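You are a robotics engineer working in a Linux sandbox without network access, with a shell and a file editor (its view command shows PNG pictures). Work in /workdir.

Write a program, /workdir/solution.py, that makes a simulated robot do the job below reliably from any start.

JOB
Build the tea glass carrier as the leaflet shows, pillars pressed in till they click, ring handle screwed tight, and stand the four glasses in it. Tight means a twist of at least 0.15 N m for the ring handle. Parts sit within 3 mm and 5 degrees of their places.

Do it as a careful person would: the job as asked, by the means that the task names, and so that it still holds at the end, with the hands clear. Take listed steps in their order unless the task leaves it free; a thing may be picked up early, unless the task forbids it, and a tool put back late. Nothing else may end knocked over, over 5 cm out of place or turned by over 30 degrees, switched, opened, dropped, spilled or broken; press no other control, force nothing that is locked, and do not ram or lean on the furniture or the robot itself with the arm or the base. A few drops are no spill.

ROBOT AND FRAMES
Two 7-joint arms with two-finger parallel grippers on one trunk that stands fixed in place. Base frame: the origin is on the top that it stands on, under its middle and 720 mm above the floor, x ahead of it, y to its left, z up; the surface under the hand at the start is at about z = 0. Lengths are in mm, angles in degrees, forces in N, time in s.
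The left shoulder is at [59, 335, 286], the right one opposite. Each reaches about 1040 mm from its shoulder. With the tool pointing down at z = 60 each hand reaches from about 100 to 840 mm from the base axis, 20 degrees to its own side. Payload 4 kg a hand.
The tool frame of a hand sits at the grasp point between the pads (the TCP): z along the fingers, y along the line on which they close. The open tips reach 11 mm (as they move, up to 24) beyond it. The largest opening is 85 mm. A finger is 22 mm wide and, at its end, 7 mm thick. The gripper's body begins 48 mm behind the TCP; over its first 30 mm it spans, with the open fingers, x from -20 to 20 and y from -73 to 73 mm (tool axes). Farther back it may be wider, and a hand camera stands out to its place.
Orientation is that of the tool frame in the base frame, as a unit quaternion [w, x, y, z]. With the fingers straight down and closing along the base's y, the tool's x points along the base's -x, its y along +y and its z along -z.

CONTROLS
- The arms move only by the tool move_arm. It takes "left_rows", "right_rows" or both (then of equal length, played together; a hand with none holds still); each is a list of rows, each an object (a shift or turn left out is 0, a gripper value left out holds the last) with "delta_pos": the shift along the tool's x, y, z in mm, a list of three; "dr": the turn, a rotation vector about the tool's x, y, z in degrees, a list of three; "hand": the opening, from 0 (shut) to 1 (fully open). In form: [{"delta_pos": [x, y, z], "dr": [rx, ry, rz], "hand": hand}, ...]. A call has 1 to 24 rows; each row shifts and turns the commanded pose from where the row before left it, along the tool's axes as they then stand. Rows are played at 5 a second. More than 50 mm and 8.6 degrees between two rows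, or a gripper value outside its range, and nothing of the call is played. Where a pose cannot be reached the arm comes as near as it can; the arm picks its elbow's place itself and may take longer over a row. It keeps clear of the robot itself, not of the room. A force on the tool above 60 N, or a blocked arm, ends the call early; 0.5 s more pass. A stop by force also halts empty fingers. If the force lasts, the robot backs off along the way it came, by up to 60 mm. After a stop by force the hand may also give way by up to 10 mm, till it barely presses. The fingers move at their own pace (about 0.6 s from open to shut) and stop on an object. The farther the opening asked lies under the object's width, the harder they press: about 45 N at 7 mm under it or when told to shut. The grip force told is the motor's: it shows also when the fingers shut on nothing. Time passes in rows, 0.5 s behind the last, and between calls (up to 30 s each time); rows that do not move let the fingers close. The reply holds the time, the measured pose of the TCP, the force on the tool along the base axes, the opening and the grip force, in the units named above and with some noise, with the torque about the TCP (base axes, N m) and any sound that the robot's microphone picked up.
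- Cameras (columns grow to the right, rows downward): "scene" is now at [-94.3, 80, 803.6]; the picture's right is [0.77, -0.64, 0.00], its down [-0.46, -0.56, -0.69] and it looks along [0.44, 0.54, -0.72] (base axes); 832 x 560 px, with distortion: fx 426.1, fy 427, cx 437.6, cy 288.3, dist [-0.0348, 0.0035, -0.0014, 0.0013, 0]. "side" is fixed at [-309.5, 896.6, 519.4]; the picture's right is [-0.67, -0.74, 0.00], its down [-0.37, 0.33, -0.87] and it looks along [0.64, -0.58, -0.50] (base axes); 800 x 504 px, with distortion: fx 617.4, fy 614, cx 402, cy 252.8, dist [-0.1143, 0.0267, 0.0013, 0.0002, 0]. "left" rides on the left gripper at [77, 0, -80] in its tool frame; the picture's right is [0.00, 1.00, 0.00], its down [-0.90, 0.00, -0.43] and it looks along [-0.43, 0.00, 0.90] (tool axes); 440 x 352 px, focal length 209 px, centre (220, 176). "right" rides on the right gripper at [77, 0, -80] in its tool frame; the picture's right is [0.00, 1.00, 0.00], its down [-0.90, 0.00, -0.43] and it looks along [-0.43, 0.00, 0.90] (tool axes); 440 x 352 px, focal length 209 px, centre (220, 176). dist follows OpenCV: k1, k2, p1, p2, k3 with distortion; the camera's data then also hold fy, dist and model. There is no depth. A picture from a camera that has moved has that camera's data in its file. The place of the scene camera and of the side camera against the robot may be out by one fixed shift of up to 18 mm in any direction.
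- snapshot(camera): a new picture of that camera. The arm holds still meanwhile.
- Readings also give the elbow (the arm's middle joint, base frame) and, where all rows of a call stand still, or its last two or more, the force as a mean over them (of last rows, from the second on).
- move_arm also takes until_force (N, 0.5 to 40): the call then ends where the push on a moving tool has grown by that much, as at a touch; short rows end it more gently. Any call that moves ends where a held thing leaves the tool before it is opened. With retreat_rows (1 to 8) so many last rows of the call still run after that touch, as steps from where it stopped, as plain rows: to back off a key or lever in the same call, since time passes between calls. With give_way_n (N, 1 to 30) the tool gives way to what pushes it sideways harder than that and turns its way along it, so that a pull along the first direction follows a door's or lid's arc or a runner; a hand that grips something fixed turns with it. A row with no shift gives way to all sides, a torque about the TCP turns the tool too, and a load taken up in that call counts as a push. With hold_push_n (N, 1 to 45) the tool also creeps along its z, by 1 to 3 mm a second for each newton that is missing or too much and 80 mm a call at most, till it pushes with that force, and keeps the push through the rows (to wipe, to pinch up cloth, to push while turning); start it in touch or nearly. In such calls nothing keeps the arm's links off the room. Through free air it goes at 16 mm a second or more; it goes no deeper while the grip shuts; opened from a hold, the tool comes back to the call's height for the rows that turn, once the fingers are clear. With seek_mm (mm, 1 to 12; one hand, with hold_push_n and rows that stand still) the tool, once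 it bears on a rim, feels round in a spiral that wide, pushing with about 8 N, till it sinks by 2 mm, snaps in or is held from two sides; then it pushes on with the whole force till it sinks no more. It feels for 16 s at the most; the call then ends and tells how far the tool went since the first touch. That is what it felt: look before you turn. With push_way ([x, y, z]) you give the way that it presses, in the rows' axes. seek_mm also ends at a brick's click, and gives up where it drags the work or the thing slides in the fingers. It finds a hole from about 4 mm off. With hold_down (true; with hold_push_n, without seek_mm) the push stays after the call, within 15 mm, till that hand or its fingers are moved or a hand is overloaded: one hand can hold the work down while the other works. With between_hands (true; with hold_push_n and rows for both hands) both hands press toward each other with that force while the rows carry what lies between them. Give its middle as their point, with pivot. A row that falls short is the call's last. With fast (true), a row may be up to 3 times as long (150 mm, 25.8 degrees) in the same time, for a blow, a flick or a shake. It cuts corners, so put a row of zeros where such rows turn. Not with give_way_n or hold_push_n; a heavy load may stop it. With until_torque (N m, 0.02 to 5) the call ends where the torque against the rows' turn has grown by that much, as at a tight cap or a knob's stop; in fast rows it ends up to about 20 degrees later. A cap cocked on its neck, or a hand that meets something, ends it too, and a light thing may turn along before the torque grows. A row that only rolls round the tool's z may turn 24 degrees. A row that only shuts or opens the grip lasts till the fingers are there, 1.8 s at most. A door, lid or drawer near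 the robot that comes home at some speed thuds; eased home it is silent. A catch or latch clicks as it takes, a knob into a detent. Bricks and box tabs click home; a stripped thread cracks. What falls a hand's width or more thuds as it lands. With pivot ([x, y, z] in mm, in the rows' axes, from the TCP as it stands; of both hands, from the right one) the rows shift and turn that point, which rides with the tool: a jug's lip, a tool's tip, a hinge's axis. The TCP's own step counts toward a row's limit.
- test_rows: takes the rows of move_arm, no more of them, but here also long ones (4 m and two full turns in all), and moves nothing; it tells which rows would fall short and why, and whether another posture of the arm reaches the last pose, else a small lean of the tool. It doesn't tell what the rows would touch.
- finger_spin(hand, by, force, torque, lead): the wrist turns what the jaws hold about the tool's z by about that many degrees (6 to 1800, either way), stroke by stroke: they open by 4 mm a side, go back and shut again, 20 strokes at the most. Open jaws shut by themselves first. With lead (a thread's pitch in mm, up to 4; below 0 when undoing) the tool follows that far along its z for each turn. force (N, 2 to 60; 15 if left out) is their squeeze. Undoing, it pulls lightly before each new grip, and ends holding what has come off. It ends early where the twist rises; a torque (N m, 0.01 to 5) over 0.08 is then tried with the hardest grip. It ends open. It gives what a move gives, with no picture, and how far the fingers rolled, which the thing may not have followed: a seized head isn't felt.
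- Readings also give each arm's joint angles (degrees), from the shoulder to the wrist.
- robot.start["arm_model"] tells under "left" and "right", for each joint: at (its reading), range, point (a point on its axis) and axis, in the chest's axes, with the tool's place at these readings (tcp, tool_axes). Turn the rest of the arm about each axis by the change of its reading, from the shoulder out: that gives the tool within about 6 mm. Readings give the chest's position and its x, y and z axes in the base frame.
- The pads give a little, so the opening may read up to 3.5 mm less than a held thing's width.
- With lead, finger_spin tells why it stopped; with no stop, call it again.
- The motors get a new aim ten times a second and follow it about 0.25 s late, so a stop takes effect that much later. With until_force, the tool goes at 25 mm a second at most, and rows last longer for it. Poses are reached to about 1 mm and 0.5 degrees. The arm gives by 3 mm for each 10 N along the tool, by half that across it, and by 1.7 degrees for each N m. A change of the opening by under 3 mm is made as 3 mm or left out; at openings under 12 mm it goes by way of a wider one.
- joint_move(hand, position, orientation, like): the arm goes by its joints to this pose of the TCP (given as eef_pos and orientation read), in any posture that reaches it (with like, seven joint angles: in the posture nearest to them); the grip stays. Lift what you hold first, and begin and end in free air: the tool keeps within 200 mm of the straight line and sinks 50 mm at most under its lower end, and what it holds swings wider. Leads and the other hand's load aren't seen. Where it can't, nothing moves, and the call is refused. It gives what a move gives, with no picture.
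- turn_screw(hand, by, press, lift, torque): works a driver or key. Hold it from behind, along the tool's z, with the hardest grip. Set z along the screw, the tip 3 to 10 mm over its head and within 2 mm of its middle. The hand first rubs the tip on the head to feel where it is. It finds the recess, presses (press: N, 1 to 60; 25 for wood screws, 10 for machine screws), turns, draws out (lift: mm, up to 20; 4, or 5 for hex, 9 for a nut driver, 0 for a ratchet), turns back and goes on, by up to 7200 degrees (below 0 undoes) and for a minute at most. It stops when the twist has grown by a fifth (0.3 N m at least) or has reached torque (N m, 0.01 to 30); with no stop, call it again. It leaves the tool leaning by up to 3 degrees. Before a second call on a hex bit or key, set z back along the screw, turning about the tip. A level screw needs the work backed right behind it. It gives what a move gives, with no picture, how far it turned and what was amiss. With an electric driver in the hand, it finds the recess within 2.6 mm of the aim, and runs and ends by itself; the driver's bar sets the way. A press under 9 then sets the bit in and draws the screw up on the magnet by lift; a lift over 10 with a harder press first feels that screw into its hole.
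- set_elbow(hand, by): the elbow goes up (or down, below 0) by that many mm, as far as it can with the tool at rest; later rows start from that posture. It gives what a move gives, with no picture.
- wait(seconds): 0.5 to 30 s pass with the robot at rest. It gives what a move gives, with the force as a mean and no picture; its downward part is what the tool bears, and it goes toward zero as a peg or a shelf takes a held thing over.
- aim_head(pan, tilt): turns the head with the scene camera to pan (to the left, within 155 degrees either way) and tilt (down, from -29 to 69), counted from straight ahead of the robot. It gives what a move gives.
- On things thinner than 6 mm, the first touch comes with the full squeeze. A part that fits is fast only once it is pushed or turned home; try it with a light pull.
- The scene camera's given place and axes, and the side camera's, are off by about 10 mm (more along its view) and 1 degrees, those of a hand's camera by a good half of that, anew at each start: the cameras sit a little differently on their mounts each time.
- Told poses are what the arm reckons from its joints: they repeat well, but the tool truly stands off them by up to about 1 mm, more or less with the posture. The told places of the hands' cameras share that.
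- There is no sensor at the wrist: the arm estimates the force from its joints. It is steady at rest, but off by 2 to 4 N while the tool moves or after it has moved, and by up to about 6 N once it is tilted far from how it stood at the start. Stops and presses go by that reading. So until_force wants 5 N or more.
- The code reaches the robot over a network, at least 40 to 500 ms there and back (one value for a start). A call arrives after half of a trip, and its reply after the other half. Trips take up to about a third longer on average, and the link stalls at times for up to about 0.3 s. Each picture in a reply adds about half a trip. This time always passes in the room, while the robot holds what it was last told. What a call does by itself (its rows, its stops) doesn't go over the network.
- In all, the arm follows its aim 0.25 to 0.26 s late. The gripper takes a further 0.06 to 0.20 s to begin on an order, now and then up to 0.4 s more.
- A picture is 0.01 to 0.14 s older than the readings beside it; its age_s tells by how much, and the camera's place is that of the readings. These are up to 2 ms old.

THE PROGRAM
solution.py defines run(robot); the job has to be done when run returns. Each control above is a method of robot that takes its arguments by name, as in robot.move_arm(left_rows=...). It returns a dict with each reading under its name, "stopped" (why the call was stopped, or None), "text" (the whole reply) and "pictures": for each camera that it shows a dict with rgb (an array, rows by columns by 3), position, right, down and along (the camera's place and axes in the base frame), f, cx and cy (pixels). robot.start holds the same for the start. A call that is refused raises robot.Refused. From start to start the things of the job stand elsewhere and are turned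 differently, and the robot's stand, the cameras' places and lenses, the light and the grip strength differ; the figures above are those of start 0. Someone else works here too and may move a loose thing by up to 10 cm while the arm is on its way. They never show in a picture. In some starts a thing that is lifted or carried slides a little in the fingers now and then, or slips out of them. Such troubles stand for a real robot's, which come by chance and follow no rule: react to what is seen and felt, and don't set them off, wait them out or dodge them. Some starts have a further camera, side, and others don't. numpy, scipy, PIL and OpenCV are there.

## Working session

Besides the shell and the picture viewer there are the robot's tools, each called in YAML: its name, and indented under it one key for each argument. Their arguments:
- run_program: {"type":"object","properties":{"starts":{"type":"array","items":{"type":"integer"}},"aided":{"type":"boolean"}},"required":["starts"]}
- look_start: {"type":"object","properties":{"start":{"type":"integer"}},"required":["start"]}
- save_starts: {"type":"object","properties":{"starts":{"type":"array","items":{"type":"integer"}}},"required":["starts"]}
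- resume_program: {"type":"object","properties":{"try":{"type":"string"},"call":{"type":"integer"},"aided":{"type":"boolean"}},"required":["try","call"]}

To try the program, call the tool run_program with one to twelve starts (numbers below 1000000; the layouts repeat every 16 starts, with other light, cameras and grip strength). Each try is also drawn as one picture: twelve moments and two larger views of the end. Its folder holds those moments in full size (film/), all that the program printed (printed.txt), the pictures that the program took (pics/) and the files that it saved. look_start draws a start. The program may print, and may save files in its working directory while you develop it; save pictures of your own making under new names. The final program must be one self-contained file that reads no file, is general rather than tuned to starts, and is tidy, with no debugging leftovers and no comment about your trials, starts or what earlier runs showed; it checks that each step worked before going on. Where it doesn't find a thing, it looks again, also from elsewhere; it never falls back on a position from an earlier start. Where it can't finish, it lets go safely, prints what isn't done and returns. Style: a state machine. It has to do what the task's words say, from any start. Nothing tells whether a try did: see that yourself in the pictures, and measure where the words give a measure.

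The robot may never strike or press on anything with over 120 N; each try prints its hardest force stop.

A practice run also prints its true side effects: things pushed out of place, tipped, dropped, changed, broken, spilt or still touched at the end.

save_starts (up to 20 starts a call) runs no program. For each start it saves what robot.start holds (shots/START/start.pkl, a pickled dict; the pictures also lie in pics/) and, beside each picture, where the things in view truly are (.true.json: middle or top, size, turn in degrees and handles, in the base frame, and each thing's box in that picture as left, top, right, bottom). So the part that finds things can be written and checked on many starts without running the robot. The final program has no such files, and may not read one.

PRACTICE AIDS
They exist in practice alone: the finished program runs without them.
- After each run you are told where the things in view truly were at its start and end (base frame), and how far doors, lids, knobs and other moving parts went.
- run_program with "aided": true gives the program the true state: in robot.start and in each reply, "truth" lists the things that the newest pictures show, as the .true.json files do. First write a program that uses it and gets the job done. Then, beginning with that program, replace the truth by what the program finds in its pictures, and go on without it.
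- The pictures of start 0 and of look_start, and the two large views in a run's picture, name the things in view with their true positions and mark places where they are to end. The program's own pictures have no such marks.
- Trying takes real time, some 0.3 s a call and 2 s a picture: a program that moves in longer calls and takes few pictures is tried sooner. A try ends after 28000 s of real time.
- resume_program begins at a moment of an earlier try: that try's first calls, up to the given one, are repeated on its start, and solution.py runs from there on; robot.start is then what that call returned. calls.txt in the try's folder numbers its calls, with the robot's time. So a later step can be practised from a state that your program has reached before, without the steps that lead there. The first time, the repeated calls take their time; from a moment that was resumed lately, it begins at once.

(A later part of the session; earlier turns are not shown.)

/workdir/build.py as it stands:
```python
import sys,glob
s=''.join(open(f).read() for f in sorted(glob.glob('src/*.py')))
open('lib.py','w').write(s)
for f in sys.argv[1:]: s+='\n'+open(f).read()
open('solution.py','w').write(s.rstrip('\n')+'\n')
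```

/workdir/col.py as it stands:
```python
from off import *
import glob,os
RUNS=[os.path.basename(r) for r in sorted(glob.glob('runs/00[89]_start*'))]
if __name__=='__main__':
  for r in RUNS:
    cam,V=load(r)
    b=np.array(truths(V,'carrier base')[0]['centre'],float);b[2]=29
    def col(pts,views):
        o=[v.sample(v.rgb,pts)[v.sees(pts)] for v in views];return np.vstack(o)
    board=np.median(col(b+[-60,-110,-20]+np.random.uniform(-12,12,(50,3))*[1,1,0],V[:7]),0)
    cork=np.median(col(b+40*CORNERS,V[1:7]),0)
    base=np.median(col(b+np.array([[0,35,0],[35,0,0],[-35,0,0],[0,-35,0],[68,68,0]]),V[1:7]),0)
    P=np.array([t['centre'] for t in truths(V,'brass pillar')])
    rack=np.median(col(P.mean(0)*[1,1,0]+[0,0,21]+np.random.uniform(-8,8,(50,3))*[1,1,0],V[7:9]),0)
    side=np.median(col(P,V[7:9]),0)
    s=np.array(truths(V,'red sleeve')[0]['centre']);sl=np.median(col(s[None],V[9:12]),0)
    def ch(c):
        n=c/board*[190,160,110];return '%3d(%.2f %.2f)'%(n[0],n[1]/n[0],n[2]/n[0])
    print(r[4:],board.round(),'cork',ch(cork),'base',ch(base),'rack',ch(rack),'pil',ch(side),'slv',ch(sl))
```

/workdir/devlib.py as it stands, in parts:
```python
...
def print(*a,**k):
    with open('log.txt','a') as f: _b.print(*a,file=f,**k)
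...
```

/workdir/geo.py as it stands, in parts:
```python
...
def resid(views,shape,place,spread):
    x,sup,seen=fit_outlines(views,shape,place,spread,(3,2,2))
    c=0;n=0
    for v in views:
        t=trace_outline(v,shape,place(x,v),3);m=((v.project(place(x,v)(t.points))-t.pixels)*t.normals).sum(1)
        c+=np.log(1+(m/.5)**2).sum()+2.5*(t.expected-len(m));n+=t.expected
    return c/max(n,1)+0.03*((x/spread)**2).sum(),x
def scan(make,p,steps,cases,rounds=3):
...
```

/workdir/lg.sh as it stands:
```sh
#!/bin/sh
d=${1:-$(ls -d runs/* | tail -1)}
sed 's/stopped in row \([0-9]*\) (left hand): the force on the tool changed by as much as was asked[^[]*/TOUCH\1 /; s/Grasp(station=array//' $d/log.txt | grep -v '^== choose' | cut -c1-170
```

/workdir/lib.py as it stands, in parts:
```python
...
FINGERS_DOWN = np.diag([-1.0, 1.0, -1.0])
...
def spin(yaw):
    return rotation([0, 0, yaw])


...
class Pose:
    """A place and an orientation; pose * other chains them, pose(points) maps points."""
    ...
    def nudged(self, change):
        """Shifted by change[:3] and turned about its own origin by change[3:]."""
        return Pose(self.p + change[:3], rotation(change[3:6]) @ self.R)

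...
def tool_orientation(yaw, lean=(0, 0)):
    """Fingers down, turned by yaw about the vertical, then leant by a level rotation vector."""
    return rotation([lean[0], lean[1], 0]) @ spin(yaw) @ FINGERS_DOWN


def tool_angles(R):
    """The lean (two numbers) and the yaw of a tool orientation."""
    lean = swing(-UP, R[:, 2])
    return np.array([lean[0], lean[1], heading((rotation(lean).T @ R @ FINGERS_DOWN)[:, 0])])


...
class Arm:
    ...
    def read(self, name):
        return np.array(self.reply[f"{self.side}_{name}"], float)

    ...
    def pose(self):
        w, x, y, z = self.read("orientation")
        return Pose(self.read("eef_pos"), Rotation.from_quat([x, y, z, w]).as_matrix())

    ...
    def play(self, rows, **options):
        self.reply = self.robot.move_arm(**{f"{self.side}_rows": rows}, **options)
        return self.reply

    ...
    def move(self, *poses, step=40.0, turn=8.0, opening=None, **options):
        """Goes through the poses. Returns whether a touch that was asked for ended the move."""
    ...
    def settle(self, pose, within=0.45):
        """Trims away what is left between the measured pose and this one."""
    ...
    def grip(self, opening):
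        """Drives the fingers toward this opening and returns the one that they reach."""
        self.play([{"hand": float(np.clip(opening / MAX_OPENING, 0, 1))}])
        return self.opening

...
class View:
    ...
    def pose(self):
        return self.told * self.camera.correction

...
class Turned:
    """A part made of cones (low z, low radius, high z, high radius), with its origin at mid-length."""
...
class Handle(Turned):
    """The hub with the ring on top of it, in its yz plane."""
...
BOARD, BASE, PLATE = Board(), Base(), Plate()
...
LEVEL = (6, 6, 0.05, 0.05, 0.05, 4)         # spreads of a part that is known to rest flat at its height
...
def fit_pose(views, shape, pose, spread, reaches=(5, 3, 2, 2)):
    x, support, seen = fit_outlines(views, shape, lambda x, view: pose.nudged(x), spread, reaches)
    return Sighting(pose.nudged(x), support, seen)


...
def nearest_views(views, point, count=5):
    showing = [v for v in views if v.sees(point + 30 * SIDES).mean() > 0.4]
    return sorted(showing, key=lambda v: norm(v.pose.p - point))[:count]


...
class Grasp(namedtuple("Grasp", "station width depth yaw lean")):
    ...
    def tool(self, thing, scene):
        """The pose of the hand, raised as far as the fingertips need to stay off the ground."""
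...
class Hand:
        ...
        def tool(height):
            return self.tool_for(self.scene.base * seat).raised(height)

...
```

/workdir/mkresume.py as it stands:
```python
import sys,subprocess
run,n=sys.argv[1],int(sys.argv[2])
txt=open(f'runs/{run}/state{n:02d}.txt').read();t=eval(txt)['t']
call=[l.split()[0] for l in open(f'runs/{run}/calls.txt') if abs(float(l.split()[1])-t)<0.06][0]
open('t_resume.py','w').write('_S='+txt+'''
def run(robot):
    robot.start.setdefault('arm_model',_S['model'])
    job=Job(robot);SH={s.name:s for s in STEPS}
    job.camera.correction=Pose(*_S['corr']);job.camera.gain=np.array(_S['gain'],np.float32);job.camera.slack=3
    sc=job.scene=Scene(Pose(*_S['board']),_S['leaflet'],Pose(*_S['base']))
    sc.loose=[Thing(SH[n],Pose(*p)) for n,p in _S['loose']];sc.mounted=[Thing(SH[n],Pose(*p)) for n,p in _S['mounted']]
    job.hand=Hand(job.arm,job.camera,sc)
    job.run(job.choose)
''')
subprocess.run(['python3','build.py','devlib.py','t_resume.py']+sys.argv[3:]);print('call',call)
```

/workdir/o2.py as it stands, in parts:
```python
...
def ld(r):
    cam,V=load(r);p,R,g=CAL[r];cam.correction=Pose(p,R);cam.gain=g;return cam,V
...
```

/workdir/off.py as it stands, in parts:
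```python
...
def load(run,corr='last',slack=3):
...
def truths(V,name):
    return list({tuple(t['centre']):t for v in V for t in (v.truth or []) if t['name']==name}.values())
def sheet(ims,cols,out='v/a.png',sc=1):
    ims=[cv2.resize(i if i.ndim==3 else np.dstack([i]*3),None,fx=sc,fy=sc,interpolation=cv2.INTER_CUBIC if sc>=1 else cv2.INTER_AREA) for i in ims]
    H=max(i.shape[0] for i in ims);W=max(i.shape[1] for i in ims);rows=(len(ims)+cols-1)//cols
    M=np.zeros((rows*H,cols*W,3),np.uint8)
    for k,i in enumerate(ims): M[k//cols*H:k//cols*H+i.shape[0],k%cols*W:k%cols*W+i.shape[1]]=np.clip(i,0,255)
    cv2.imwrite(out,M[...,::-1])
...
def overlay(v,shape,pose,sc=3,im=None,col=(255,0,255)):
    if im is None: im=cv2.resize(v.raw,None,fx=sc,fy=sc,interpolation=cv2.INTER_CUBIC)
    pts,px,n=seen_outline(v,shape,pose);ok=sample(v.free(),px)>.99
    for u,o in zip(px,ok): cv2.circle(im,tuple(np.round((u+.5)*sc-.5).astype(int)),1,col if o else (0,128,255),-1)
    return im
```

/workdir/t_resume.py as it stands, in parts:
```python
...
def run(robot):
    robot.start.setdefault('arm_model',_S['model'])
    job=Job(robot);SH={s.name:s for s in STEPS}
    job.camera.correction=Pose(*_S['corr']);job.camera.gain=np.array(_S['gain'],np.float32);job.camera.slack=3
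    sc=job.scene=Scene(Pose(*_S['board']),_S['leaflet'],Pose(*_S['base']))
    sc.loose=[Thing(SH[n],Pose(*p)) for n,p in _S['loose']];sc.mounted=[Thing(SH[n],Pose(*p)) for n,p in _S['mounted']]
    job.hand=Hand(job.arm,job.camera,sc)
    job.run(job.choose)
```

```bash
cd /workdir && cat off.py o2.py geo.py simlite.py; ls; ls runs
```

```text
import pickle,glob,numpy as np,cv2
from lib import *
np.set_printoptions(precision=2,suppress=True,linewidth=200)
def load(run,corr='last',slack=3):
    ds=[pickle.load(open(f,'rb')) for f in sorted(glob.glob(f'runs/{run}/view*.pkl'))]
    cam=Camera(None);cam.slack=slack
    if corr=='last': cam.correction=Pose(*ds[-1]['corr'])
    cam.gain=ds[-1].get('gain',np.array([1.18,1.08,1.03],np.float32))
    V=[]
    for i,d in enumerate(ds):
        v=View(cam,d['pic'],Pose(*d['tool']),d['opening']);v.truth=d['truth'];v.raw=d['pic']['rgb'];v.n=i;v.t=d['t'];V.append(v)
    return cam,V
def truths(V,name):
    return list({tuple(t['centre']):t for v in V for t in (v.truth or []) if t['name']==name}.values())
def sheet(ims,cols,out='v/a.png',sc=1):
    ims=[cv2.resize(i if i.ndim==3 else np.dstack([i]*3),None,fx=sc,fy=sc,interpolation=cv2.INTER_CUBIC if sc>=1 else cv2.INTER_AREA) for i in ims]
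    H=max(i.shape[0] for i in ims);W=max(i.shape[1] for i in ims);rows=(len(ims)+cols-1)//cols
    M=np.zeros((rows*H,cols*W,3),np.uint8)
    for k,i in enumerate(ims): M[k//cols*H:k//cols*H+i.shape[0],k%cols*W:k%cols*W+i.shape[1]]=np.clip(i,0,255)
    cv2.imwrite(out,M[...,::-1])
def label(v,im=None):
    im=(v.raw if im is None else im).copy();cv2.putText(im,str(v.n),(4,16),0,.55,(255,255,0),1);return im
def draw(im,px,col=(255,0,255),sc=1):
    for u in np.reshape(px,(-1,2)):
        q=np.round((u+.5)*sc-.5).astype(int)
        if 0<=q[0]<im.shape[1] and 0<=q[1]<im.shape[0]: im[q[1],q[0]]=col
def overlay(v,shape,pose,sc=3,im=None,col=(255,0,255)):
    if im is None: im=cv2.resize(v.raw,None,fx=sc,fy=sc,interpolation=cv2.INTER_CUBIC)
    pts,px,n=seen_outline(v,shape,pose);ok=sample(v.free(),px)>.99
    for u,o in zip(px,ok): cv2.circle(im,tuple(np.round((u+.5)*sc-.5).astype(int)),1,col if o else (0,128,255),-1)
    return im
from col import *
import time,pickle,sys
CAL=pickle.load(open('cal.pkl','rb'))
def ld(r):
    cam,V=load(r);p,R,g=CAL[r];cam.correction=Pose(p,R);cam.gain=g;return cam,V
if __name__=='__main__':
  for r in RUNS:
    cam,V=ld(r);t=time.time()
    b=np.array(truths(V,'carrier base')[0]['centre'],float)*[1,1,0]
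    g=level_grid(b+[-100,0,0],270,3,0).reshape(-1,3)
    T=truths(V,'tea glass')
    S=search(V,GLASS,[GLASS.resting(9,0,0),GLASS.resting(0,0,0)],g,24)
    t1=time.time()-t;t=time.time()
    S+=search(V,GLASS,[GLASS.resting(0,tl,a) for tl in (85,45) for a in range(0,360,15)],g[g[:,1]>b[1]+80],24)
    S.sort(key=lambda s:-s[0]);o=[];kept_=[]
    for sc,s,s0 in S:
        if any(norm(s.pose.p-k)<35 for k in kept_):continue
        kept_.append(s.pose.p)
        tt=min(T,key=lambda t:norm(t['centre']-s.pose.p));d=s.pose.p-tt['centre']
        if len(o)<6:o.append('%.2f/%.2f/%.2f t%d %s'%(s0,sc,s.support,s.pose.tilt,'(%.0f,%.0f,%.0f)%d'%(*d,tt['tilt']) if norm(d)<30 else 'X'))
    print(r[4:],'%.0fs %.0fs'%(t1,time.time()-t),' | '.join(o))
from o2 import *
import lib
def resid(views,shape,place,spread):
    x,sup,seen=fit_outlines(views,shape,place,spread,(3,2,2))
    c=0;n=0
    for v in views:
        t=trace_outline(v,shape,place(x,v),3);m=((v.project(place(x,v)(t.points))-t.pixels)*t.normals).sum(1)
        c+=np.log(1+(m/.5)**2).sum()+2.5*(t.expected-len(m));n+=t.expected
    return c/max(n,1)+0.03*((x/spread)**2).sum(),x
def scan(make,p,steps,cases,rounds=3):
    def f(p): return np.mean([resid(v,make(p),pl,np.array(sp))[0] for v,pl,sp in cases])
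    best=f(p);print('start',best)
    for r in range(rounds):
        for k,s in enumerate(steps):
            for d in (s,-s):
                while True:
                    q=list(p);q[k]+=d/(1+r*.5);c=f(q)
                    if c<best-1e-3: best,p=c,q
                    else: break
        print(round(best,3),np.round(p,2))
    return p
if __name__=='__main__':
    cam,V=load('010_start20')
    cases=[]
    for k,(x,z) in zip((19,23,27,31),((-.09,25.5),(.4,26.1),(.09,26.4),(.47,26.3))):
        cases.append((V[k:k+2],lambda d,v,x=x,z=z:v.tool*Pose([x,0,z],FINGERS_DOWN).nudged(d),(.5,.5,.4,.3,.4,.1)))
    mk=lambda p:Turned('pillar','brass',[(-28.5,p[0],-26.5,p[1]),(-26.5,p[1],p[2],p[1]),(p[2],p[3],p[4],p[3]),(p[4],p[5],p[7]-2,p[5]),(p[7]-2,p[5],p[7],p[6])],[(0,)],0)
    p=scan(mk,[2.8,3.9,-19.5,7,22.5,3,2,28.5],[.4,.3,.5,.2,.5,.3,.4,.5],cases)
    for v,pl,sp in cases: print(resid(v,mk(p),pl,np.array((1.5,.5,1.5,.5,2,.5)))[1])
    cases=[]
    for r in RUNS:
        cam,V=ld(r);T=truths(V,'ring handle')[0];f=Scene(Pose([342,225,9]),500,Pose([0,0,0]))
        th=[t for t in pickle.load(open(f'scene_{r}.pkl','rb'))[3] if t[0]=='ring handle'][0];P=Pose(th[1],th[2])
        cases.append((nearest_views(V,P.p,4),lambda d,v,P=P:P.nudged(d),(4,4,4,8,8,8)))
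    def mk(p):
        h=Handle('h','brass',[(p[0],p[1],p[2],p[1])],[(0,)],0);h.RING_RADIUS,h.WIRE_RADIUS=p[3:5];return h
    p=scan(mk,[-30,13,-14,20,3],[.5,.3,.5,.3,.3],cases,2)
    for (v,pl,sp),r in zip(cases,RUNS):
        P=pl(resid(v,mk(p),pl,np.array(sp))[1],None);T=truths(v,'ring handle')[0];print(P.p-T['centre'],round(P.tilt),T['tilt'])
# offline planner check with a scene made from the truth of a survey run
from o2 import *
import pickle
class FakeRobot:
    Refused=RuntimeError
    def __init__(s,n): s.start=pickle.load(open(f'shots/{n}/start.pkl','rb'))
def scene_of(r):
    cam,V=ld(r)
    s,board=spot(V[0],BOARD,9);board=fit_pose(V[:1],BOARD,board,LEVEL,(8,5,3,2)).pose
    sc=Scene(board,leaflet_foot(V[0],board),fit_pose(V[:7],BASE,spot(V[0],BASE,29)[1],LEVEL).pose);sc.loose.append(Thing(PLATE,fit_pose([V[0],V[12]],PLATE,spot(V[0],PLATE,25)[1],LEVEL,(10,6,3,2)).pose))
    for sh in (PILLAR,SLEEVE,HANDLE,GLASS): sc.find(V,sh,board.p,340,STEPS.count(sh))
    return (board.p,board.R),sc.leaflet,(sc.base.p,sc.base.R),[(t.shape.name,t.pose.p,t.pose.R) for t in sc.loose]
SH={s.name:s for s in STEPS}
def get(r):
    f=f'scene_{r}.pkl'
    if not os.path.exists(f): pickle.dump(scene_of(r),open(f,'wb'))
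    b,l,ba,T=pickle.load(open(f,'rb'));sc=Scene(Pose(*b),l,Pose(*ba));sc.loose=[Thing(SH[n],Pose(p,R)) for n,p,R in T];return sc
Arm.can_reach=lambda *a:True
import lib;lib.print=lambda *a:LOG.append(a);LOG=[]
if __name__=='__main__':
  for r in [r for r in RUNS if r.split('start')[1] in sys.argv[1:]]:
    sc=get(r);arm=Arm(FakeRobot(int(r.split('start')[1])%16),'left');arm.aim=Pose([400,225,200],tool_orientation(170));print(r,len(sc.loose))
    for sh in STEPS:
        th=max([t for t in sc.loose if t.shape is sh],key=lambda t:t.upright)
        for k in range(4):
            t=time.time();p=plan(Space(arm,sc),th)
            if not p: print('  NO PLAN',sh.name,th.pose.p,LOG[-2:]);break
            g,kind=p;tool=g.tool(th,sc);hold=tool.inverse()*th.pose;c=LOG[-1][2];sc.loose.remove(th);goal=Errand(Space(arm,sc),sh,kind).best_goal(hold,g.opening)[1];sc.loose.append(th);t2=goal*hold.inverse()
            if c>2 or kind!=Kind.MOUNT or time.time()-t>2: print('  %s %s (%d,%d) c%.1f lean %d roll %d>%d bite %.1f -> (%d,%d) %.0fs'%(sh.name[:5],kind.name,*th.pose.p[:2],c,g.lean,arm.roll(tool),arm.roll(t2),g.bite(th,tool),*goal.p[:2],time.time()-t))
            th.pose=goal
            if kind==Kind.MOUNT:break
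        sc.loose.remove(th);sc.mounted.append(Thing(sh,sc.base.inverse()*th.pose))
build.py
cal.pkl
col.py
devlib.py
exp0.py
explib.py
geo.py
gl.pkl
lay.py
lg.sh
lib.py
meas.py
mkresume.py
mont.py
o.txt
o1.py
o2.py
o3.py
o4.py
o5.py
o6.py
off.py
pics
runs
scene_008_start16.pkl
scene_008_start26.pkl
scene_009_start14.pkl
scene_009_start17.pkl
scene_009_start19.pkl
scene_009_start20.pkl
scene_009_start25.pkl
scene_009_start27.pkl
scene_009_start31.pkl
scene_009_start7.pkl
shots
simlite.py
solution.py
src
start0
summ.py
t_resume.py
t_survey.py
t_x.py
v
x12.pkl
002_start12
004_start12
005_start12
006_start12
007_start12
008_start16
008_start26
009_start14
009_start17
009_start19
009_start20
009_start25
009_start27
009_start31
009_start7
010_start20
011_start20
012_start20
```

```bash
cd /workdir; ./lg.sh runs/011_start20; cat runs/012_start20/log.txt | cut -c1-200 | head -50
```

```text
== fetch 271.8
refit plate [248.43 224.06  25.02] d [0.52 0.01 0.01] tilt 0.0 sup 0.91 n 160 score 0.79
MOUNT cost 1.0459298270576936
plan MOUNT ([40.,  0., -3.]), width=33.5, depth=7.0, yaw=180.0, lean=-8)
refit plate [248.43 223.98  25.02] d [-0.   -0.08  0.  ] tilt 0.0 sup 0.87 n 312 score 0.77
gripped 33.2 39.8 [-0.9  2.1  1.1] [ 1.02 -0.2   0.36]
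== mount 295.5
goal [428.46 223.48  77.03] 0
base [427.99 223.46  29.03] 0.28 sup 0.69 n 86
base [427.97 223.5   29.03] 0.25 sup 0.76 n 152
held plate [-41.02   0.2   19.92] [ 0.21  0.35 -0.14 -0.07 -0.26 -0.02] 0.91 [ 0.27  0.43 -0.22 -0.07 -0.27 -0.06] 0.92 n 128 33.2
lower [-0.25  0.25  0.09] [ 0.5 -0.9  0.1] TOUCH18 []
== fetch 314.9
refit sleeve [371.88  63.09  34.  ] d [-0.3   0.85 -0.  ] tilt 0.0 sup 0.68 n 28 score 0.71
MOUNT cost 0.18645687135240047
plan MOUNT ([ 0.,  0., 13.]), width=22, depth=12, yaw=150, lean=0)
refit sleeve [371.79  63.02  34.  ] d [-0.09 -0.07 -0.  ] tilt 0.0 sup 0.64 n 56 score 0.72
gripped 21.7 39.7 [-0.9 -0.5 -0.5] [0.4  0.08 0.7 ]
== mount 337.9
goal [427.98 223.5  102.03] 30
base [427.28 223.46  77.03] 0.18 sup 0.98 n 145
base [427.44 223.6   77.03] 0.18 sup 0.99 n 271
held sleeve [-0.4  0.  26.2] [-0.05  0.28  0.01 -0.11 -0.02 -0.  ] 0.66 [ 0.2   0.4   1.63 -0.17 -2.88 -0.01] 1.00 n 35 21.7
lower [ 0.15  0.39 -0.63] [ 3.  -2.   1.4] None []
== fetch 356.1
refit ring handle [489.79  54.63  18.67] d [0.4  0.52 0.49] tilt 103.6 sup 0.91 n 221 score 0.73
STAND cost 4.428552568300938
plan STAND ([0., 0., 7.]), width=45, depth=8, yaw=0, lean=55)
refit ring handle [489.95  54.72  18.95] d [0.16 0.09 0.28] tilt 103.4 sup 0.84 n 299 score 0.59
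gripped 43.1 35.1 [-1.6  1.8 -0.2] [-0.03 -0.76  0.38]
== put_down 388.9
goal [347.09  32.91  38.49] 180
held ring handle [-1.56 -0.   22.71] [-0.28  0.11  0.15  0.05  0.02 -0.07] 0.72 [-1.46 -0.02  2.2   0.12  0.54 -0.15] 0.85 n 65 43.1
lower [-0.81 -0.37  3.55] [-0.2  1.4 -0.4] TOUCH5 []
== fetch 400.0
refit ring handle [346.89  32.16  38.49] d [-0.21 -0.76 -0.  ] tilt 0.0 sup 1.00 n 41 score 0.68
MOUNT cost 1.1375763000928005
plan MOUNT ([ -0. ,  -0. , -21.5]), width=25, depth=5.5, yaw=90, lean=0)
refit ring handle [347.    32.37  38.48] d [ 0.11  0.21 -0.  ] tilt 0.0 sup 0.87 n 84 score 0.68
gripped 25.6 40.1 [1.1 2.3 1.2] [0.2  0.33 0.52]
== mount 427.9
goal [427.45 223.6  156.53] -165
base [427.95 223.4   77.04] 0.25 sup 0.93 n 136
base [427.94 223.58  77.04] 0.23 sup 0.95 n 256
held ring handle [-0.33  0.   -1.99] [ 0.45 -0.28  0.24  0.09  0.15  0.01] 0.57 [ 0.12 -0.54  2.19 -0.04 -1.41  0.11] 0.70 n 61 25.6
lower [ 0.09 -0.12  2.85] [-0.5  1.4  0.2] TOUCH4 []
== tighten 440.7
pre [428.5 223.8 159.6] [-1.6  1.5  5.1] [-0.12  0.17 -0.05] -79.8
turn [428.4 223.8 159.2] [ 0.9  1.1 -1.3] [ 0.02 -0.05  0.13] -39.7 stopped in row 6 (left hand): the torque grew by the amount asked; the commanded pose is now the measu
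turn [428.3 223.9 159.1] [-0.7 -2.2 -3.3] [ 0.55 -0.01 -0.1 ] 15.4 None []
26.0
pre [428.6 223.4 162.3] [-2.8  2.7  5.4] [-0.18 -0.3  -0.16] -83.2
turn [428.  223.3 161.5] [-2.5  0.7  3.2] [ 0.13 -0.09 -0.09] -37.0 None []
turn [428.1 224.  161.2] [-1.6  2.5  4.5] [ 0.22 -0.13  0.  ] 16.3 None []
26.0
pre [428.7 223.6 161.5] [-1.6 -0.6  5.7] [ 0.19 -0.01  0.06] -82.2
turn [428.2 223.5 161. ] [-1.9  1.2  2.4] [ 0.21 -0.25  0.11] -36.5 None []
turn [428.2 223.7 160.8] [-2.3  0.6  4.2] [ 0.24 -0.37  0.04] 17.0 None []
26.0
== _x 440.7
0 z 158.5 fz 0.8 -0.08 0.05 -0.09 0.13 0.00 0.07 -0.04 -0.11 -0.03
   plate [428.31 223.98  77.04] 0.2 0.92 [([429.0, 225.0, 161.0], 106.0)]
1 z 156.9 fz 3.1 0.07 0.00 0.05 0.02 -0.03 0.09 0.13 -0.11 -0.03
   plate [428.25 224.03  77.04] 0.2 0.91 [([429.0, 225.0, 161.0], -74.0)]
2 z 154.7 fz 5.2 -0.06 -0.15 -0.11 -0.10 -0.08 -0.01 -0.05 0.05 -0.22
   plate [428.24 223.93  77.03] 0.1 0.91 [([429.0, 225.0, 160.0], 106.0)]
3 z 152.0 fz 4.1 -0.09 -0.07 0.03 0.08 0.10 0.05 -0.13 -0.09 -0.13
   plate [428.29 223.53  77.03] 0.2 0.92 [([429.0, 225.0, 160.0], -74.0)]
4 z 150.5 fz 3.3 -0.08 -0.13 -0.06 -0.03 -0.02 0.12 -0.04 0.00 -0.09
   plate [428.44 223.57  77.03] 0.1 0.91 [([429.0, 224.0, 159.0], 105.0)]
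5 z 148.3 fz 3.7 -0.05 0.10 0.12 0.06 0.22 0.05 -0.12 -0.04 0.04
   plate [428.6  222.86  77.03] 0.1 0.88 [([429.0, 224.0, 158.0], -75.0)]
6 z 145.9 fz 3.2 0.17 -0.03 -0.05 -0.19 -0.09 0.11 0.00 0.06 -0.04
   plate [428.81 222.22  77.03] 0.0 0.85 [([430.0, 223.0, 158.0], 106.0)]
7 z 144.0 fz 3.0 -0.08 -0.05 -0.13 -0.19 -0.06 -0.06 -0.10 -0.26 0.00
   plate [429.02 220.98  77.03] -0.1 0.86 [([430.0, 222.0, 157.0], -75.0)]
8 z 140.3 fz -0.6 0.05 0.26 0.21 0.22 -0.02 0.23 0.21 0.31 0.30
   plate [424.2  226.25  77.03] -2.2 0.12 [([429.0, 220.0, 157.0], 142.0)]
9 z 139.9 fz 5.4 0.74 0.50
   plate [428.62 220.49  77.03] 0.1 0.08 [([429.0, 222.0, 157.0], 102.0)]
```

View /workdir/start0/pics/000_scene.png

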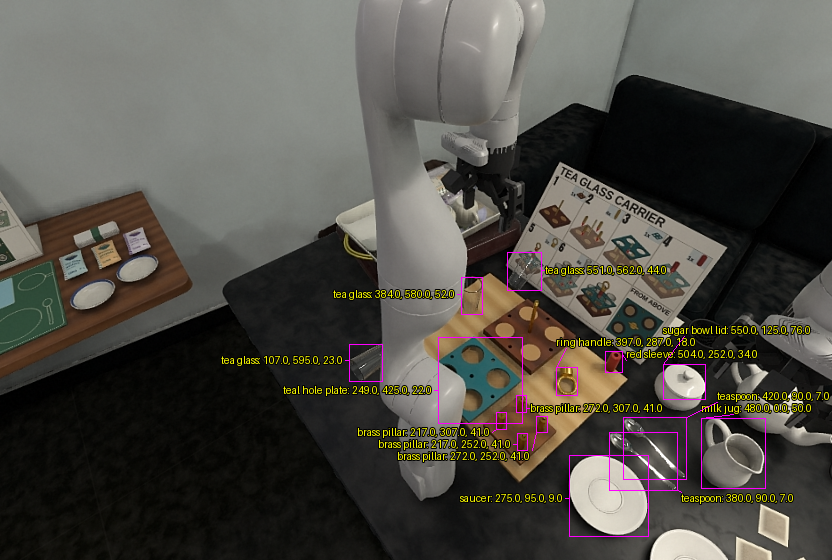

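```bash
cd /workdir && cat t_x.py; python3 - <<'E'
s=open('t_resume.py').read()
print(s[-700:])
E
cat > t_x.py <<'E'
def _x(self):
    arm=self.arm;cam=self.camera;sc=self.scene
    def look():
        v=cam.look();s=fit_pose([v],PLATE,sc.base*Pose([0,0,48]),LEVEL,(6,3,2))
        print('   plate',s.pose.p,'%.1f %.2f'%(s.pose.yaw,s.support),[(t['centre'],t.get('yaw')) for t in v.truth if t['name']=='ring handle'])
    def rep(tag,r):
        print(tag,'z %.1f yaw %.1f'%(arm.pose.p[2],tool_angles(arm.pose.R)[2]),'F',arm.read('wrist_force'),'M',arm.read('moment'),'w %.1f'%arm.opening,'j7 %.0f'%arm.read('joint angles')[6],(r['stopped'] or '')[:60],r['text'].split('heard')[1:])
    start=arm.pose;yaw0=tool_angles(start.R)[2];xy=start.p[:2]
    r=arm.play([{"dr":[0,0,10]}]*21,hold_push_n=6);rep('first',r);print(r['text'])
    arm.aim=arm.pose
    arm.grip(62);arm.aim=arm.pose
    yaw=tool_angles(arm.pose.R)[2]
    z=174.5
    for k in range(10):
        arm.move(Pose([*xy,z],tool_orientation(yaw)))
        arm.play([{"dr":[0,0,-22.5]}]*8);arm.aim=arm.pose
        arm.settle(Pose([*xy,z],tool_orientation(yaw+180)))
        look()
        arm.grip(0)
        if k<5:
            r=arm.play([{}]*3+[{"dr":[0,0,10]}]*18,hold_push_n=22,until_torque=0.45);rep(k,r)
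            if k==0:print(r['text'])
        else:
            for j in range(18):
                r=arm.play([{"dr":[0,0,10]},{},{}],hold_push_n=22+(j>0 and abs(arm.read('moment')[2])>.4)*20)
                if abs(arm.read('moment')[2])>.2 or j%6==0: rep((k,j),r)
                if abs(arm.read('moment')[2])>.3: look()
            if abs(arm.read('moment')[2])>.3: return
        yaw=tool_angles(arm.pose.R)[2];arm.aim=arm.pose
        arm.grip(62);z-=0.625
_x.__name__='x'
E
python3 mkresume.py 011_start20 6 >/dev/null; sed -i 's/job.run(job.choose)/job.run(lambda:_x(job))/' t_resume.py; python3 build.py devlib.py t_x.py t_resume.py
```

```text
def _x(self):
    arm=self.arm;z0=arm.pose.p[2];top=arm.pose;hi=0
    for stroke in range(14):
        arm.play([{"delta_pos": [0, 0, 2.5]}, {}]);o=[]
        for k in range(9):
            r = arm.play([{"dr": [0, 0, 10]}] * 2)
            o.append('%.2f'%arm.read('moment')[2]+(r['text'].split('heard')[1] if 'heard' in r['text'] else ''))
            if abs(arm.read('moment')[2])>0.33:
                hi+=1
                if hi>=2: break
        print(stroke,'z %.1f fz %.1f'%(arm.pose.p[2],arm.read('wrist_force')[2]),' '.join(o))
        z=arm.pose.p[2]
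        arm.aim=arm.pose;arm.move(arm.aim.raised(0.3));arm.grip(64)
        v=self.camera.look();s=fit_pose([v],PLATE,self.scene.base*Pose([0,0,48]),LEVEL,(10,6,3,2))
        print('   plate',s.pose.p,'%.1f %.2f'%(s.pose.yaw,s.support),[(t['centre'],t['yaw']) for t in v.truth if t['name']=='ring handle'])
        if hi>=2: break
        arm.move(top.at_height(z+0.5),turn=20);arm.grip(0)
Job.choose=_x
002], [-0.0003, 0.0027, 1.0]], 'slides': [False, False, False, False, False, False, False], 'tcp': [373.7, 42.7, 67.1], 'tool_axes': [[-1.0, -0.0052, -0.0003], [-0.0052, 1.0, -0.0027], [0.0003, -0.0027, -1.0]]}}}
def run(robot):
    robot.start.setdefault('arm_model',_S['model'])
    job=Job(robot);SH={s.name:s for s in STEPS}
    job.camera.correction=Pose(*_S['corr']);job.camera.gain=np.array(_S['gain'],np.float32);job.camera.slack=3
    sc=job.scene=Scene(Pose(*_S['board']),_S['leaflet'],Pose(*_S['base']))
    sc.loose=[Thing(SH[n],Pose(*p)) for n,p in _S['loose']];sc.mounted=[Thing(SH[n],Pose(*p)) for n,p in _S['mounted']]
    job.hand=Hand(job.arm,job.camera,sc)
    job.run(job.choose)
```

resume_program:
  try: "011_start20"
  call: 256
  aided: true

```text
start 20: the program ran to its end; ended at 735 s after 171 calls; force stops 0; side effects: carrier plate is still touched; carrier handle is still touched; picture: runs/013_start20/film.png
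truly, at the start (base frame, mm): teal hole plate middle [249.0, 225.0, 22.0], turned -90.0 degrees; red sleeve middle [373.0, 64.0, 34.0], turned -109.0 degrees; tea glass middle [193.0, 396.0, 52.0], turned 175.0 degrees; tea glass middle [299.0, 380.0, 52.0], turned -90.0 degrees; tea glass middle [401.0, 363.0, 52.0], turned 48.0 degrees; tea glass middle [549.0, 370.0, 43.0], turned -139.0 degrees; brass pillar middle [217.0, 107.0, 41.0], turned -90.0 degrees; brass pillar middle [217.0, 52.0, 41.0], turned -90.0 degrees; brass pillar middle [272.0, 107.0, 41.0], turned -90.0 degrees; brass pillar middle [272.0, 52.0, 41.0], turned -90.0 degrees; ring handle middle [490.0, 56.0, 18.0], turned -35.0 degrees; mug middle [383.0, 575.0, 124.0], turned -128.0 degrees; tea cup middle [473.0, 581.0, 116.0], turned -97.0 degrees; tea cup middle [547.0, 573.0, 116.0], turned -92.0 degrees; mug middle [314.0, 582.0, 124.0], turned -114.0 degrees; serving tray middle [450.0, 650.0, 100.0], turned -90.0 degrees
truly, at the end (base frame, mm): teal hole plate middle [457.0, 296.0, 74.0], turned -144.0 degrees; red sleeve middle [458.0, 296.0, 102.0], turned -130.0 degrees; tea glass middle [151.0, 419.0, 52.0], turned 175.0 degrees; tea glass middle [257.0, 403.0, 52.0], turned -90.0 degrees; tea glass middle [398.0, 422.0, 52.0], turned 124.0 degrees; tea glass middle [549.0, 370.0, 43.0], turned -139.0 degrees; brass pillar middle [419.0, 348.0, 49.0], turned -144.0 degrees; brass pillar middle [495.0, 244.0, 49.0], turned -99.0 degrees; brass pillar middle [405.0, 258.0, 49.0], turned -129.0 degrees; ring handle middle [457.0, 296.0, 157.0], turned 124.0 degrees; carrier base middle [457.0, 296.0, 72.0], turned -144.0 degrees; pale parts board middle [299.0, 248.0, 11.0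], turned -90.0 degrees; glass carrier leaflet middle [665.0, 225.0, 133.0], turned -90.0 degrees; sugar bowl lid middle [550.0, -75.0, 76.0], turned -90.0 degrees; teaspoon middle [420.0, -110.0, 7.0], turned 86.0 degrees; sugar bowl middle [550.0, -75.0, 33.0], turned -90.0 degrees
```

```bash
cd /workdir && cut -c1-420 runs/013_start20/log.txt
```

```text
== <lambda> 440.7
first z 158.4 yaw 75.3 F [-2.2  2.2  5.9] M [ 0.06 -0.1   0.  ] w 25.6 j7 92  []
t: 447.1
left_eef_pos: [428.8, 223.9, 158.4]
left_orientation: [0.008, -0.611, 0.792, 0.008]
left_wrist_force: [-2.2, 2.2, 5.9]
left_moment: [0.06, -0.1, 0.0]
left_gripper_width: 25.6
left_grip_force: 39.7
left_joint angles: [25.7, 21.1, 11.6, 111.3, -3.9, 48.2, 92.4]
left_elbow: [199.9, 268.9, 678.0]
right_eef_pos: [329.5, -329.9, 359.1]
right_orientation: [0.0, 0.5, 0.866, -0.001]
right_wrist_force: [1.0, 0.3, 0.4]
right_moment: [-0.15, 0.16, 0.08]
right_gripper_width: 85.1
right_grip_force: 0.0
right_joint angles: [22.7, -6.8, 19.9, 102.9, 2.4, 83.6, 116.8]
right_elbow: [17.9, -354.0, 703.9]
left joints allow a turn about the tool's z of: [160.0, -330.0]
chest position: [-0.0, 0.1, 285.8]
chest axes: [[1.0, 0.0, 0.0001], [0.0, 1.0, 0.0], [-0.0001, 0.0, 1.0]]
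head pan, tilt: [23.1, 55.8]
   plate [428.27 223.78  77.04] 0.1 0.91 [([429.0, 225.0, 161.0], 76.0)]
0 z 174.3 yaw 75.7 F [-5.1  2.3 20.1] M [0.4  0.25 0.09] w 6.8 j7 105  []
t: 466.7
left_eef_pos: [429.2, 224.7, 174.3]
left_orientation: [0.001, -0.614, 0.79, 0.0]
left_wrist_force: [-5.1, 2.3, 20.1]
left_moment: [0.4, 0.25, 0.09]
left_gripper_width: 6.8
left_grip_force: 39.4
left_joint angles: [42.8, 21.5, 35.8, 110.8, -15.6, 52.5, 105.0]
left_elbow: [180.1, 227.9, 675.9]
right_eef_pos: [329.4, -329.9, 359.1]
right_orientation: [0.0, 0.5, 0.866, 0.0]
right_wrist_force: [1.0, 0.3, 0.5]
right_moment: [-0.15, 0.16, 0.07]
right_gripper_width: 85.1
right_grip_force: 0.1
right_joint angles: [22.7, -6.8, 19.9, 102.9, 2.4, 83.6, 116.8]
right_elbow: [17.9, -354.0, 703.9]
left joints allow a turn about the tool's z of: [160.0, -340.0]
chest position: [-0.1, 0.1, 285.8]
chest axes: [[1.0, 0.0, 0.0003], [0.0, 1.0, 0.0001], [-0.0003, -0.0001, 1.0]]
head pan, tilt: [23.1, 55.8]
   plate [428.36 223.94  77.04] 0.0 0.94 [([429.0, 225.0, 161.0], -104.0)]
1 z 172.9 yaw 76.1 F [-5.   4.8 23.4] M [ 0.15  0.16 -0.19] w 6.8 j7 112  []
   plate [428.41 223.93  77.04] 0.2 0.93 [([429.0, 225.0, 160.0], 76.0)]
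2 z 172.4 yaw 76.4 F [-3.5  3.9 22. ] M [ 0.14  0.21 -0.03] w 6.8 j7 118  []
   plate [428.08 223.98  77.04] 0.4 0.93 [([429.0, 225.0, 159.0], -104.0)]
3 z 172.5 yaw 76.4 F [-4.1  3.8 22.4] M [-0.14  0.16 -0.15] w 6.8 j7 118  []
   plate [428.11 224.01  77.04] 0.4 0.91 [([429.0, 225.0, 159.0], 76.0)]
4 z 171.0 yaw 76.8 F [-3.8  4.1 20.2] M [ 0.29  0.03 -0.2 ] w 6.8 j7 115  []
   plate [428.21 224.31  77.04] 0.5 0.91 [([429.0, 225.0, 158.0], -103.0)]
(5, 0) z 171.3 yaw -113.0 F [-5.7 -0.1 22.1] M [-0.01  0.15  0.  ] w 6.8 j7 -20  []
(5, 6) z 170.8 yaw -172.9 F [-8.6  2.2 22.1] M [ 0.09 -0.02 -0.08] w 6.8 j7 30  []
(5, 12) z 170.5 yaw 126.9 F [-6.1  4.3 20.7] M [-0.18  0.11  0.07] w 6.8 j7 77  []
   plate [429.33 224.19  77.04] 0.5 0.93 [([430.0, 225.0, 158.0], 77.0)]
(6, 0) z 170.6 yaw -113.3 F [-1.6 -2.1 23.2] M [ 0.29  0.22 -0.23] w 6.8 j7 -18  []
(6, 6) z 170.3 yaw -173.2 F [-3.7 -0.1 21.7] M [0.18 0.11 0.  ] w 6.8 j7 33  []
(6, 12) z 169.9 yaw 126.9 F [-4.3  2.6 22.7] M [0.35 0.05 0.05] w 6.8 j7 80  []
(6, 16) z 169.9 yaw 87.1 F [-4.9  0.7 23.6] M [0.55 0.18 0.23] w 7.2 j7 110  []
   plate [429.55 224.16  77.04] 0.5 0.93 [([430.0, 225.0, 157.0], -102.0)]
(7, 0) z 170.5 yaw -111.9 F [-3.1  0.3 23.1] M [ 0.09  0.21 -0.1 ] w 7.2 j7 -21  []
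(7, 1) z 170.5 yaw -121.4 F [-3.1 -2.5 21.9] M [ 0.55 -0.13  0.22] w 7.2 j7 -13  []
(7, 2) z 170.4 yaw -131.1 F [-2.5 -0.7 21.3] M [0.09 0.28 0.41] w 7.2 j7 -5  []
   plate [429.35 223.77  77.03] 0.5 0.97 [([430.0, 225.0, 157.0], -130.0)]
(7, 3) z 169.5 yaw -140.6 F [-7.4 -1.7 40.1] M [0.07 0.29 0.86] w 7.6 j7 4  []
   plate [429.38 223.92  77.03] 0.4 0.98 [([430.0, 225.0, 157.0], -138.0)]
(7, 4) z 169.3 yaw -150.5 F [-7.6 -1.7 42.4] M [0.07 0.23 1.05] w 8.7 j7 12  []
   plate [429.41 223.68  77.03] 0.4 0.93 [([430.0, 225.0, 157.0], -146.0)]
(7, 5) z 169.4 yaw -160.5 F [-7.5 -0.7 42. ] M [-0.05  0.29  0.86] w 11.2 j7 20  []
   plate [429.51 224.15  77.03] 0.4 0.96 [([430.0, 225.0, 157.0], -150.0)]
(7, 6) z 168.5 yaw -170.5 F [-7.2 -2.1 41.1] M [ 0.36 -0.19  0.93] w 14.8 j7 29  []
   plate [429.68 224.05  77.03] 0.3 1.00 [([431.0, 225.0, 157.0], -151.0)]
(7, 7) z 168.0 yaw 179.9 F [-8.8 -1.  39.7] M [ 0.23 -0.22  1.09] w 17.3 j7 36  []
   plate [429.72 224.16  77.03] 0.2 0.96 [([431.0, 225.0, 157.0], -156.0)]
(7, 8) z 167.4 yaw 170.1 F [-7.9 -1.  42.2] M [0.06 0.06 0.96] w 19.2 j7 44  []
   plate [429.98 224.21  77.03] 0.2 0.91 [([431.0, 225.0, 157.0], -162.0)]
(7, 9) z 166.6 yaw 160.5 F [-5.4 -0.6 42. ] M [-0.11  0.12  1.27] w 20.7 j7 52  []
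   plate [429.96 224.17  77.03] 0.1 0.90 [([431.0, 225.0, 157.0], -168.0)]
(7, 10) z 165.9 yaw 150.9 F [-2.1 -2.1 42.6] M [0.   0.39 1.62] w 22.8 j7 60  []
   plate [430.01 224.28  77.03] 0.0 0.91 [([431.0, 225.0, 157.0], -175.0)]
(7, 11) z 165.6 yaw 141.4 F [-3.2 -2.1 40.5] M [-0.02  0.2   1.86] w 23.9 j7 67  []
   plate [429.99 224.29  77.03] -0.0 0.93 [([431.0, 225.0, 157.0], 177.0)]
(7, 12) z 162.5 yaw 129.2 F [ 4.1 -4.7 32.6] M [-0.11  0.26  0.87] w 29.3 j7 77  []
   plate [430.01 224.3   77.03] -0.2 0.92 [([431.0, 225.0, 157.0], 177.0)]
(7, 13) z 159.7 yaw 118.7 F [ 5.5 -8.1 39.1] M [0.   0.8  0.64] w 31.2 j7 85  []
   plate [430.24 224.41  77.03] -0.2 0.90 [([431.0, 225.0, 157.0], 176.0)]
(7, 14) z 155.9 yaw 109.1 F [  5.5 -12.7  39.6] M [0.7  0.75 0.96] w 32.9 j7 92  []
   plate [428.8  225.69  77.03] -0.6 0.89 [([429.0, 227.0, 157.0], 176.0)]
(7, 15) z 154.9 yaw 98.9 F [  2.5 -16.2  41.1] M [0.85 0.74 0.75] w 34.0 j7 98  []
   plate [428.36 227.04  77.03] -0.7 0.88 [([429.0, 228.0, 157.0], 175.0)]
   plate [428.22 225.23  77.03] -1.2 0.04 [([376.0, 256.0, 157.0], -175.0)]
(8, 0) z 149.4 yaw -112.3 F [-1.3 -0.8  0.5] M [ 0.22 -0.28  0.08] w 0.0 j7 -19  []
(8, 2) z 126.2 yaw -132.3 F [ 1.  -7.6 19.3] M [0.85 0.75 0.28] w 0.0 j7 -2  []
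(8, 6) z 93.9 yaw -172.1 F [-4.8  6.5 21.4] M [-0.33 -0.07  0.13] w 0.0 j7 39  []
(8, 10) z 60.7 yaw 148.4 F [-5.8  3.3 20.1] M [ 0.48 -0.54  0.48] w 0.0 j7 76  []
   plate [424.26 222.05  77.03] -0.3 0.04 [([376.0, 268.0, 157.0], -175.0)]
(8, 11) z 60.4 yaw 139.8 F [-9.3  5.  42.5] M [ 1.19 -0.58  1.09] w 0.0 j7 83  []
   plate [428.04 223.76  77.03] 0.2 0.03 [([381.0, 275.0, 157.0], -180.0)]
(8, 12) z 60.7 yaw 129.4 F [-8.2 10.3 44.1] M [ 0.81 -1.02  0.65] w 0.0 j7 93  []
   plate [427.44 225.91  77.03] 1.0 0.01 [([392.0, 285.0, 157.0], 171.0)]
(8, 13) z 60.6 yaw 119.4 F [-0.7 12.7 40.7] M [ 0.43 -0.87  0.75] w 0.0 j7 102  []
   plate [426.74 222.15  77.03] 1.4 0.06 [([405.0, 293.0, 157.0], 162.0)]
(8, 14) z 60.7 yaw 109.6 F [ 0.8 16.  41.8] M [ 0.04 -1.05  0.68] w 0.0 j7 111  []
   plate [427.25 226.82  77.03] -0.9 0.03 [([419.0, 298.0, 157.0], 152.0)]
(8, 15) z 60.5 yaw 99.3 F [ 3.  10.2 43.9] M [ 0.2  -0.62  0.76] w 0.0 j7 119  []
   plate [424.76 224.11  77.03] 0.8 0.04 [([430.0, 297.0, 157.0], 143.0)]
(8, 16) z 60.8 yaw 89.4 F [ 7.3  9.2 41.8] M [ 0.1  -0.65  0.82] w 0.0 j7 127  []
   plate [429.89 224.5   77.03] 1.2 0.02 [([444.0, 298.0, 157.0], 133.0)]
(8, 17) z 60.7 yaw 79.5 F [ 8.1  8.5 41.9] M [-0.23 -0.96  0.78] w 0.0 j7 136  []
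   plate [428.55 225.5   77.03] -0.5 0.04 [([457.0, 296.0, 157.0], 124.0)]
```

```bash
cd /workdir && cat > o7.py <<'E'
from geo import *
cam,V=load('011_start20')
for n in ('ring handle','red sleeve','brass pillar','tea glass'):
    print(n,[{k:v for k,v in t.items() if k not in('box','name')} for t in truths(V,n)][-1:])
for i in (6,7,12,15,16): print(i,V[i].tool.p,V[i].opening,[(t['centre'],t.get('tilt'),t.get('yaw')) for t in V[i].truth if t['name'] in('ring handle','red sleeve')])
cases=[(V[6:8],lambda d,v:v.tool*Pose([-.4,0,26.2],FINGERS_DOWN).nudged(d),(.4,.4,.3,.3,.3,.1))]
mk=lambda p:Turned('s','red',[(-p[0],p[1],-p[2],p[3]),(-p[2],p[3],p[2],p[3]),(p[2],p[3],p[0],p[1])],[(0,)],0)
for r in RUNS[:6]:
    cam2,W=ld(r);th=[t for t in pickle.load(open(f'scene_{r}.pkl','rb'))[3] if t[0]=='sleeve'][0];P=Pose(th[1],th[2])
    cases.append((nearest_views(W,P.p,4),lambda d,v,P=P:P.nudged(d),(4,4,.1,.1,.1,1) if P.tilt<1 else (3,3,1,4,4,4)))
cases+=cases[:1]*4
p=scan(mk,[25,9.5,23.5,10.8],[.3,.4,.4,.2],cases)
print(resid(cases[0][0],mk(p),cases[0][1],np.array((4,.5,4,.5,6,.5))))
E
python3 o7.py
```

```text
ring handle [{'centre': [429.0, 225.0, 160.0], 'size': [46.0, 26.0, 60.0], 'yaw': 120.0, 'tilt': 0, 'foot_top_z': [130.0, 190.0]}]
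red sleeve [{'centre': [429.0, 226.0, 102.0], 'size': [22.0, 21.0, 50.0], 'yaw': -76.0, 'tilt': 0, 'foot_top_z': [77.0, 127.0]}]
brass pillar [{'centre': [428.0, 161.0, 49.0], 'size': [14.0, 14.0, 57.0], 'yaw': -75.0, 'tilt': 0, 'foot_top_z': [20.0, 77.0]}]
tea glass [{'centre': [549.0, 370.0, 43.0], 'size': [54.0, 54.0, 85.0], 'yaw': -139.0, 'tilt': 44, 'foot_top_z': [-13.0, 100.0]}]
6 [427.5 223.8 238.6] 21.7 [([428.0, 224.0, 213.0], 0, -78.0), ([490.0, 56.0, 18.0], 103, -35.0)]
7 [427.1 223.6 194. ] 21.7 [([428.0, 224.0, 168.0], 0, -78.0), ([490.0, 56.0, 18.0], 103, -35.0)]
12 [365.3  32.8  66.4] 43.1 [([429.0, 225.0, 102.0], 0, -76.0), ([346.0, 34.0, 53.0], 1, -91.0)]
15 [427.6 224.  214.3] 25.6 [([429.0, 225.0, 102.0], 0, -76.0), ([428.0, 225.0, 216.0], 0, -74.0)]
16 [428.  224.4 171.3] 25.6 [([429.0, 225.0, 102.0], 0, -76.0), ([428.0, 225.0, 174.0], 0, -74.0)]
start 0.5931052975122458
0.503 [24.7  9.1 23.1 11. ]
0.503 [24.7  9.1 23.1 11. ]
0.493 [24.7  9.3 22.9 11. ]
(np.float64(0.2518657160248595), array([-0.3 ,  0.5 ,  1.2 , -0.26,  1.05,  0.  ]))
```

```bash
cd /workdir && cat > o7.py <<'E'
from geo import *
cam,V=load('011_start20')
R=FINGERS_DOWN@spin(90)
cases=[(V[15:17],lambda d,v:v.tool*Pose([-.3,0,-2.5],R).nudged(d),(.4,.4,.3,.3,.3,.3))]*4
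for r in RUNS[:6]:
    cam2,W=ld(r);th=[t for t in pickle.load(open(f'scene_{r}.pkl','rb'))[3] if t[0]=='ring handle'][0];P=Pose(th[1],th[2])
    cases.append((nearest_views(W,P.p,4),lambda d,v,P=P:P.nudged(d),(4,4,4,8,8,8)))
def mk(p):
    h=Handle('h','brass',[(-30,p[0],p[1],p[0])],[(0,)],0);h.RING_RADIUS,h.WIRE_RADIUS,h.RING_Z=p[2:5];return h
p=scan(mk,[13,-14,19.5,3.5,7],[.3,.5,.3,.3,.4],cases,2)
print(resid(cases[0][0],mk(p),cases[0][1],np.array((4,.5,4,.5,6,.5))))
ims=[overlay(V[16],mk(q),cases[0][1](np.zeros(6),V[16]),sc=4)[560:1300,500:1260] for q in ([13,-14,19.5,3.5,7],p)]
sheet(ims,2)
E
python3 o7.py
```

```text
start 1.3374157620067435
1.017 [ 12.4 -14.5  18.6   3.5   6.2]
0.991 [ 12.4  -14.83  18.8    3.3    6.2 ]
(np.float64(1.0632244501070538), array([ 0.83, -0.37,  0.02,  0.03, -0.29, -0.04]))
```

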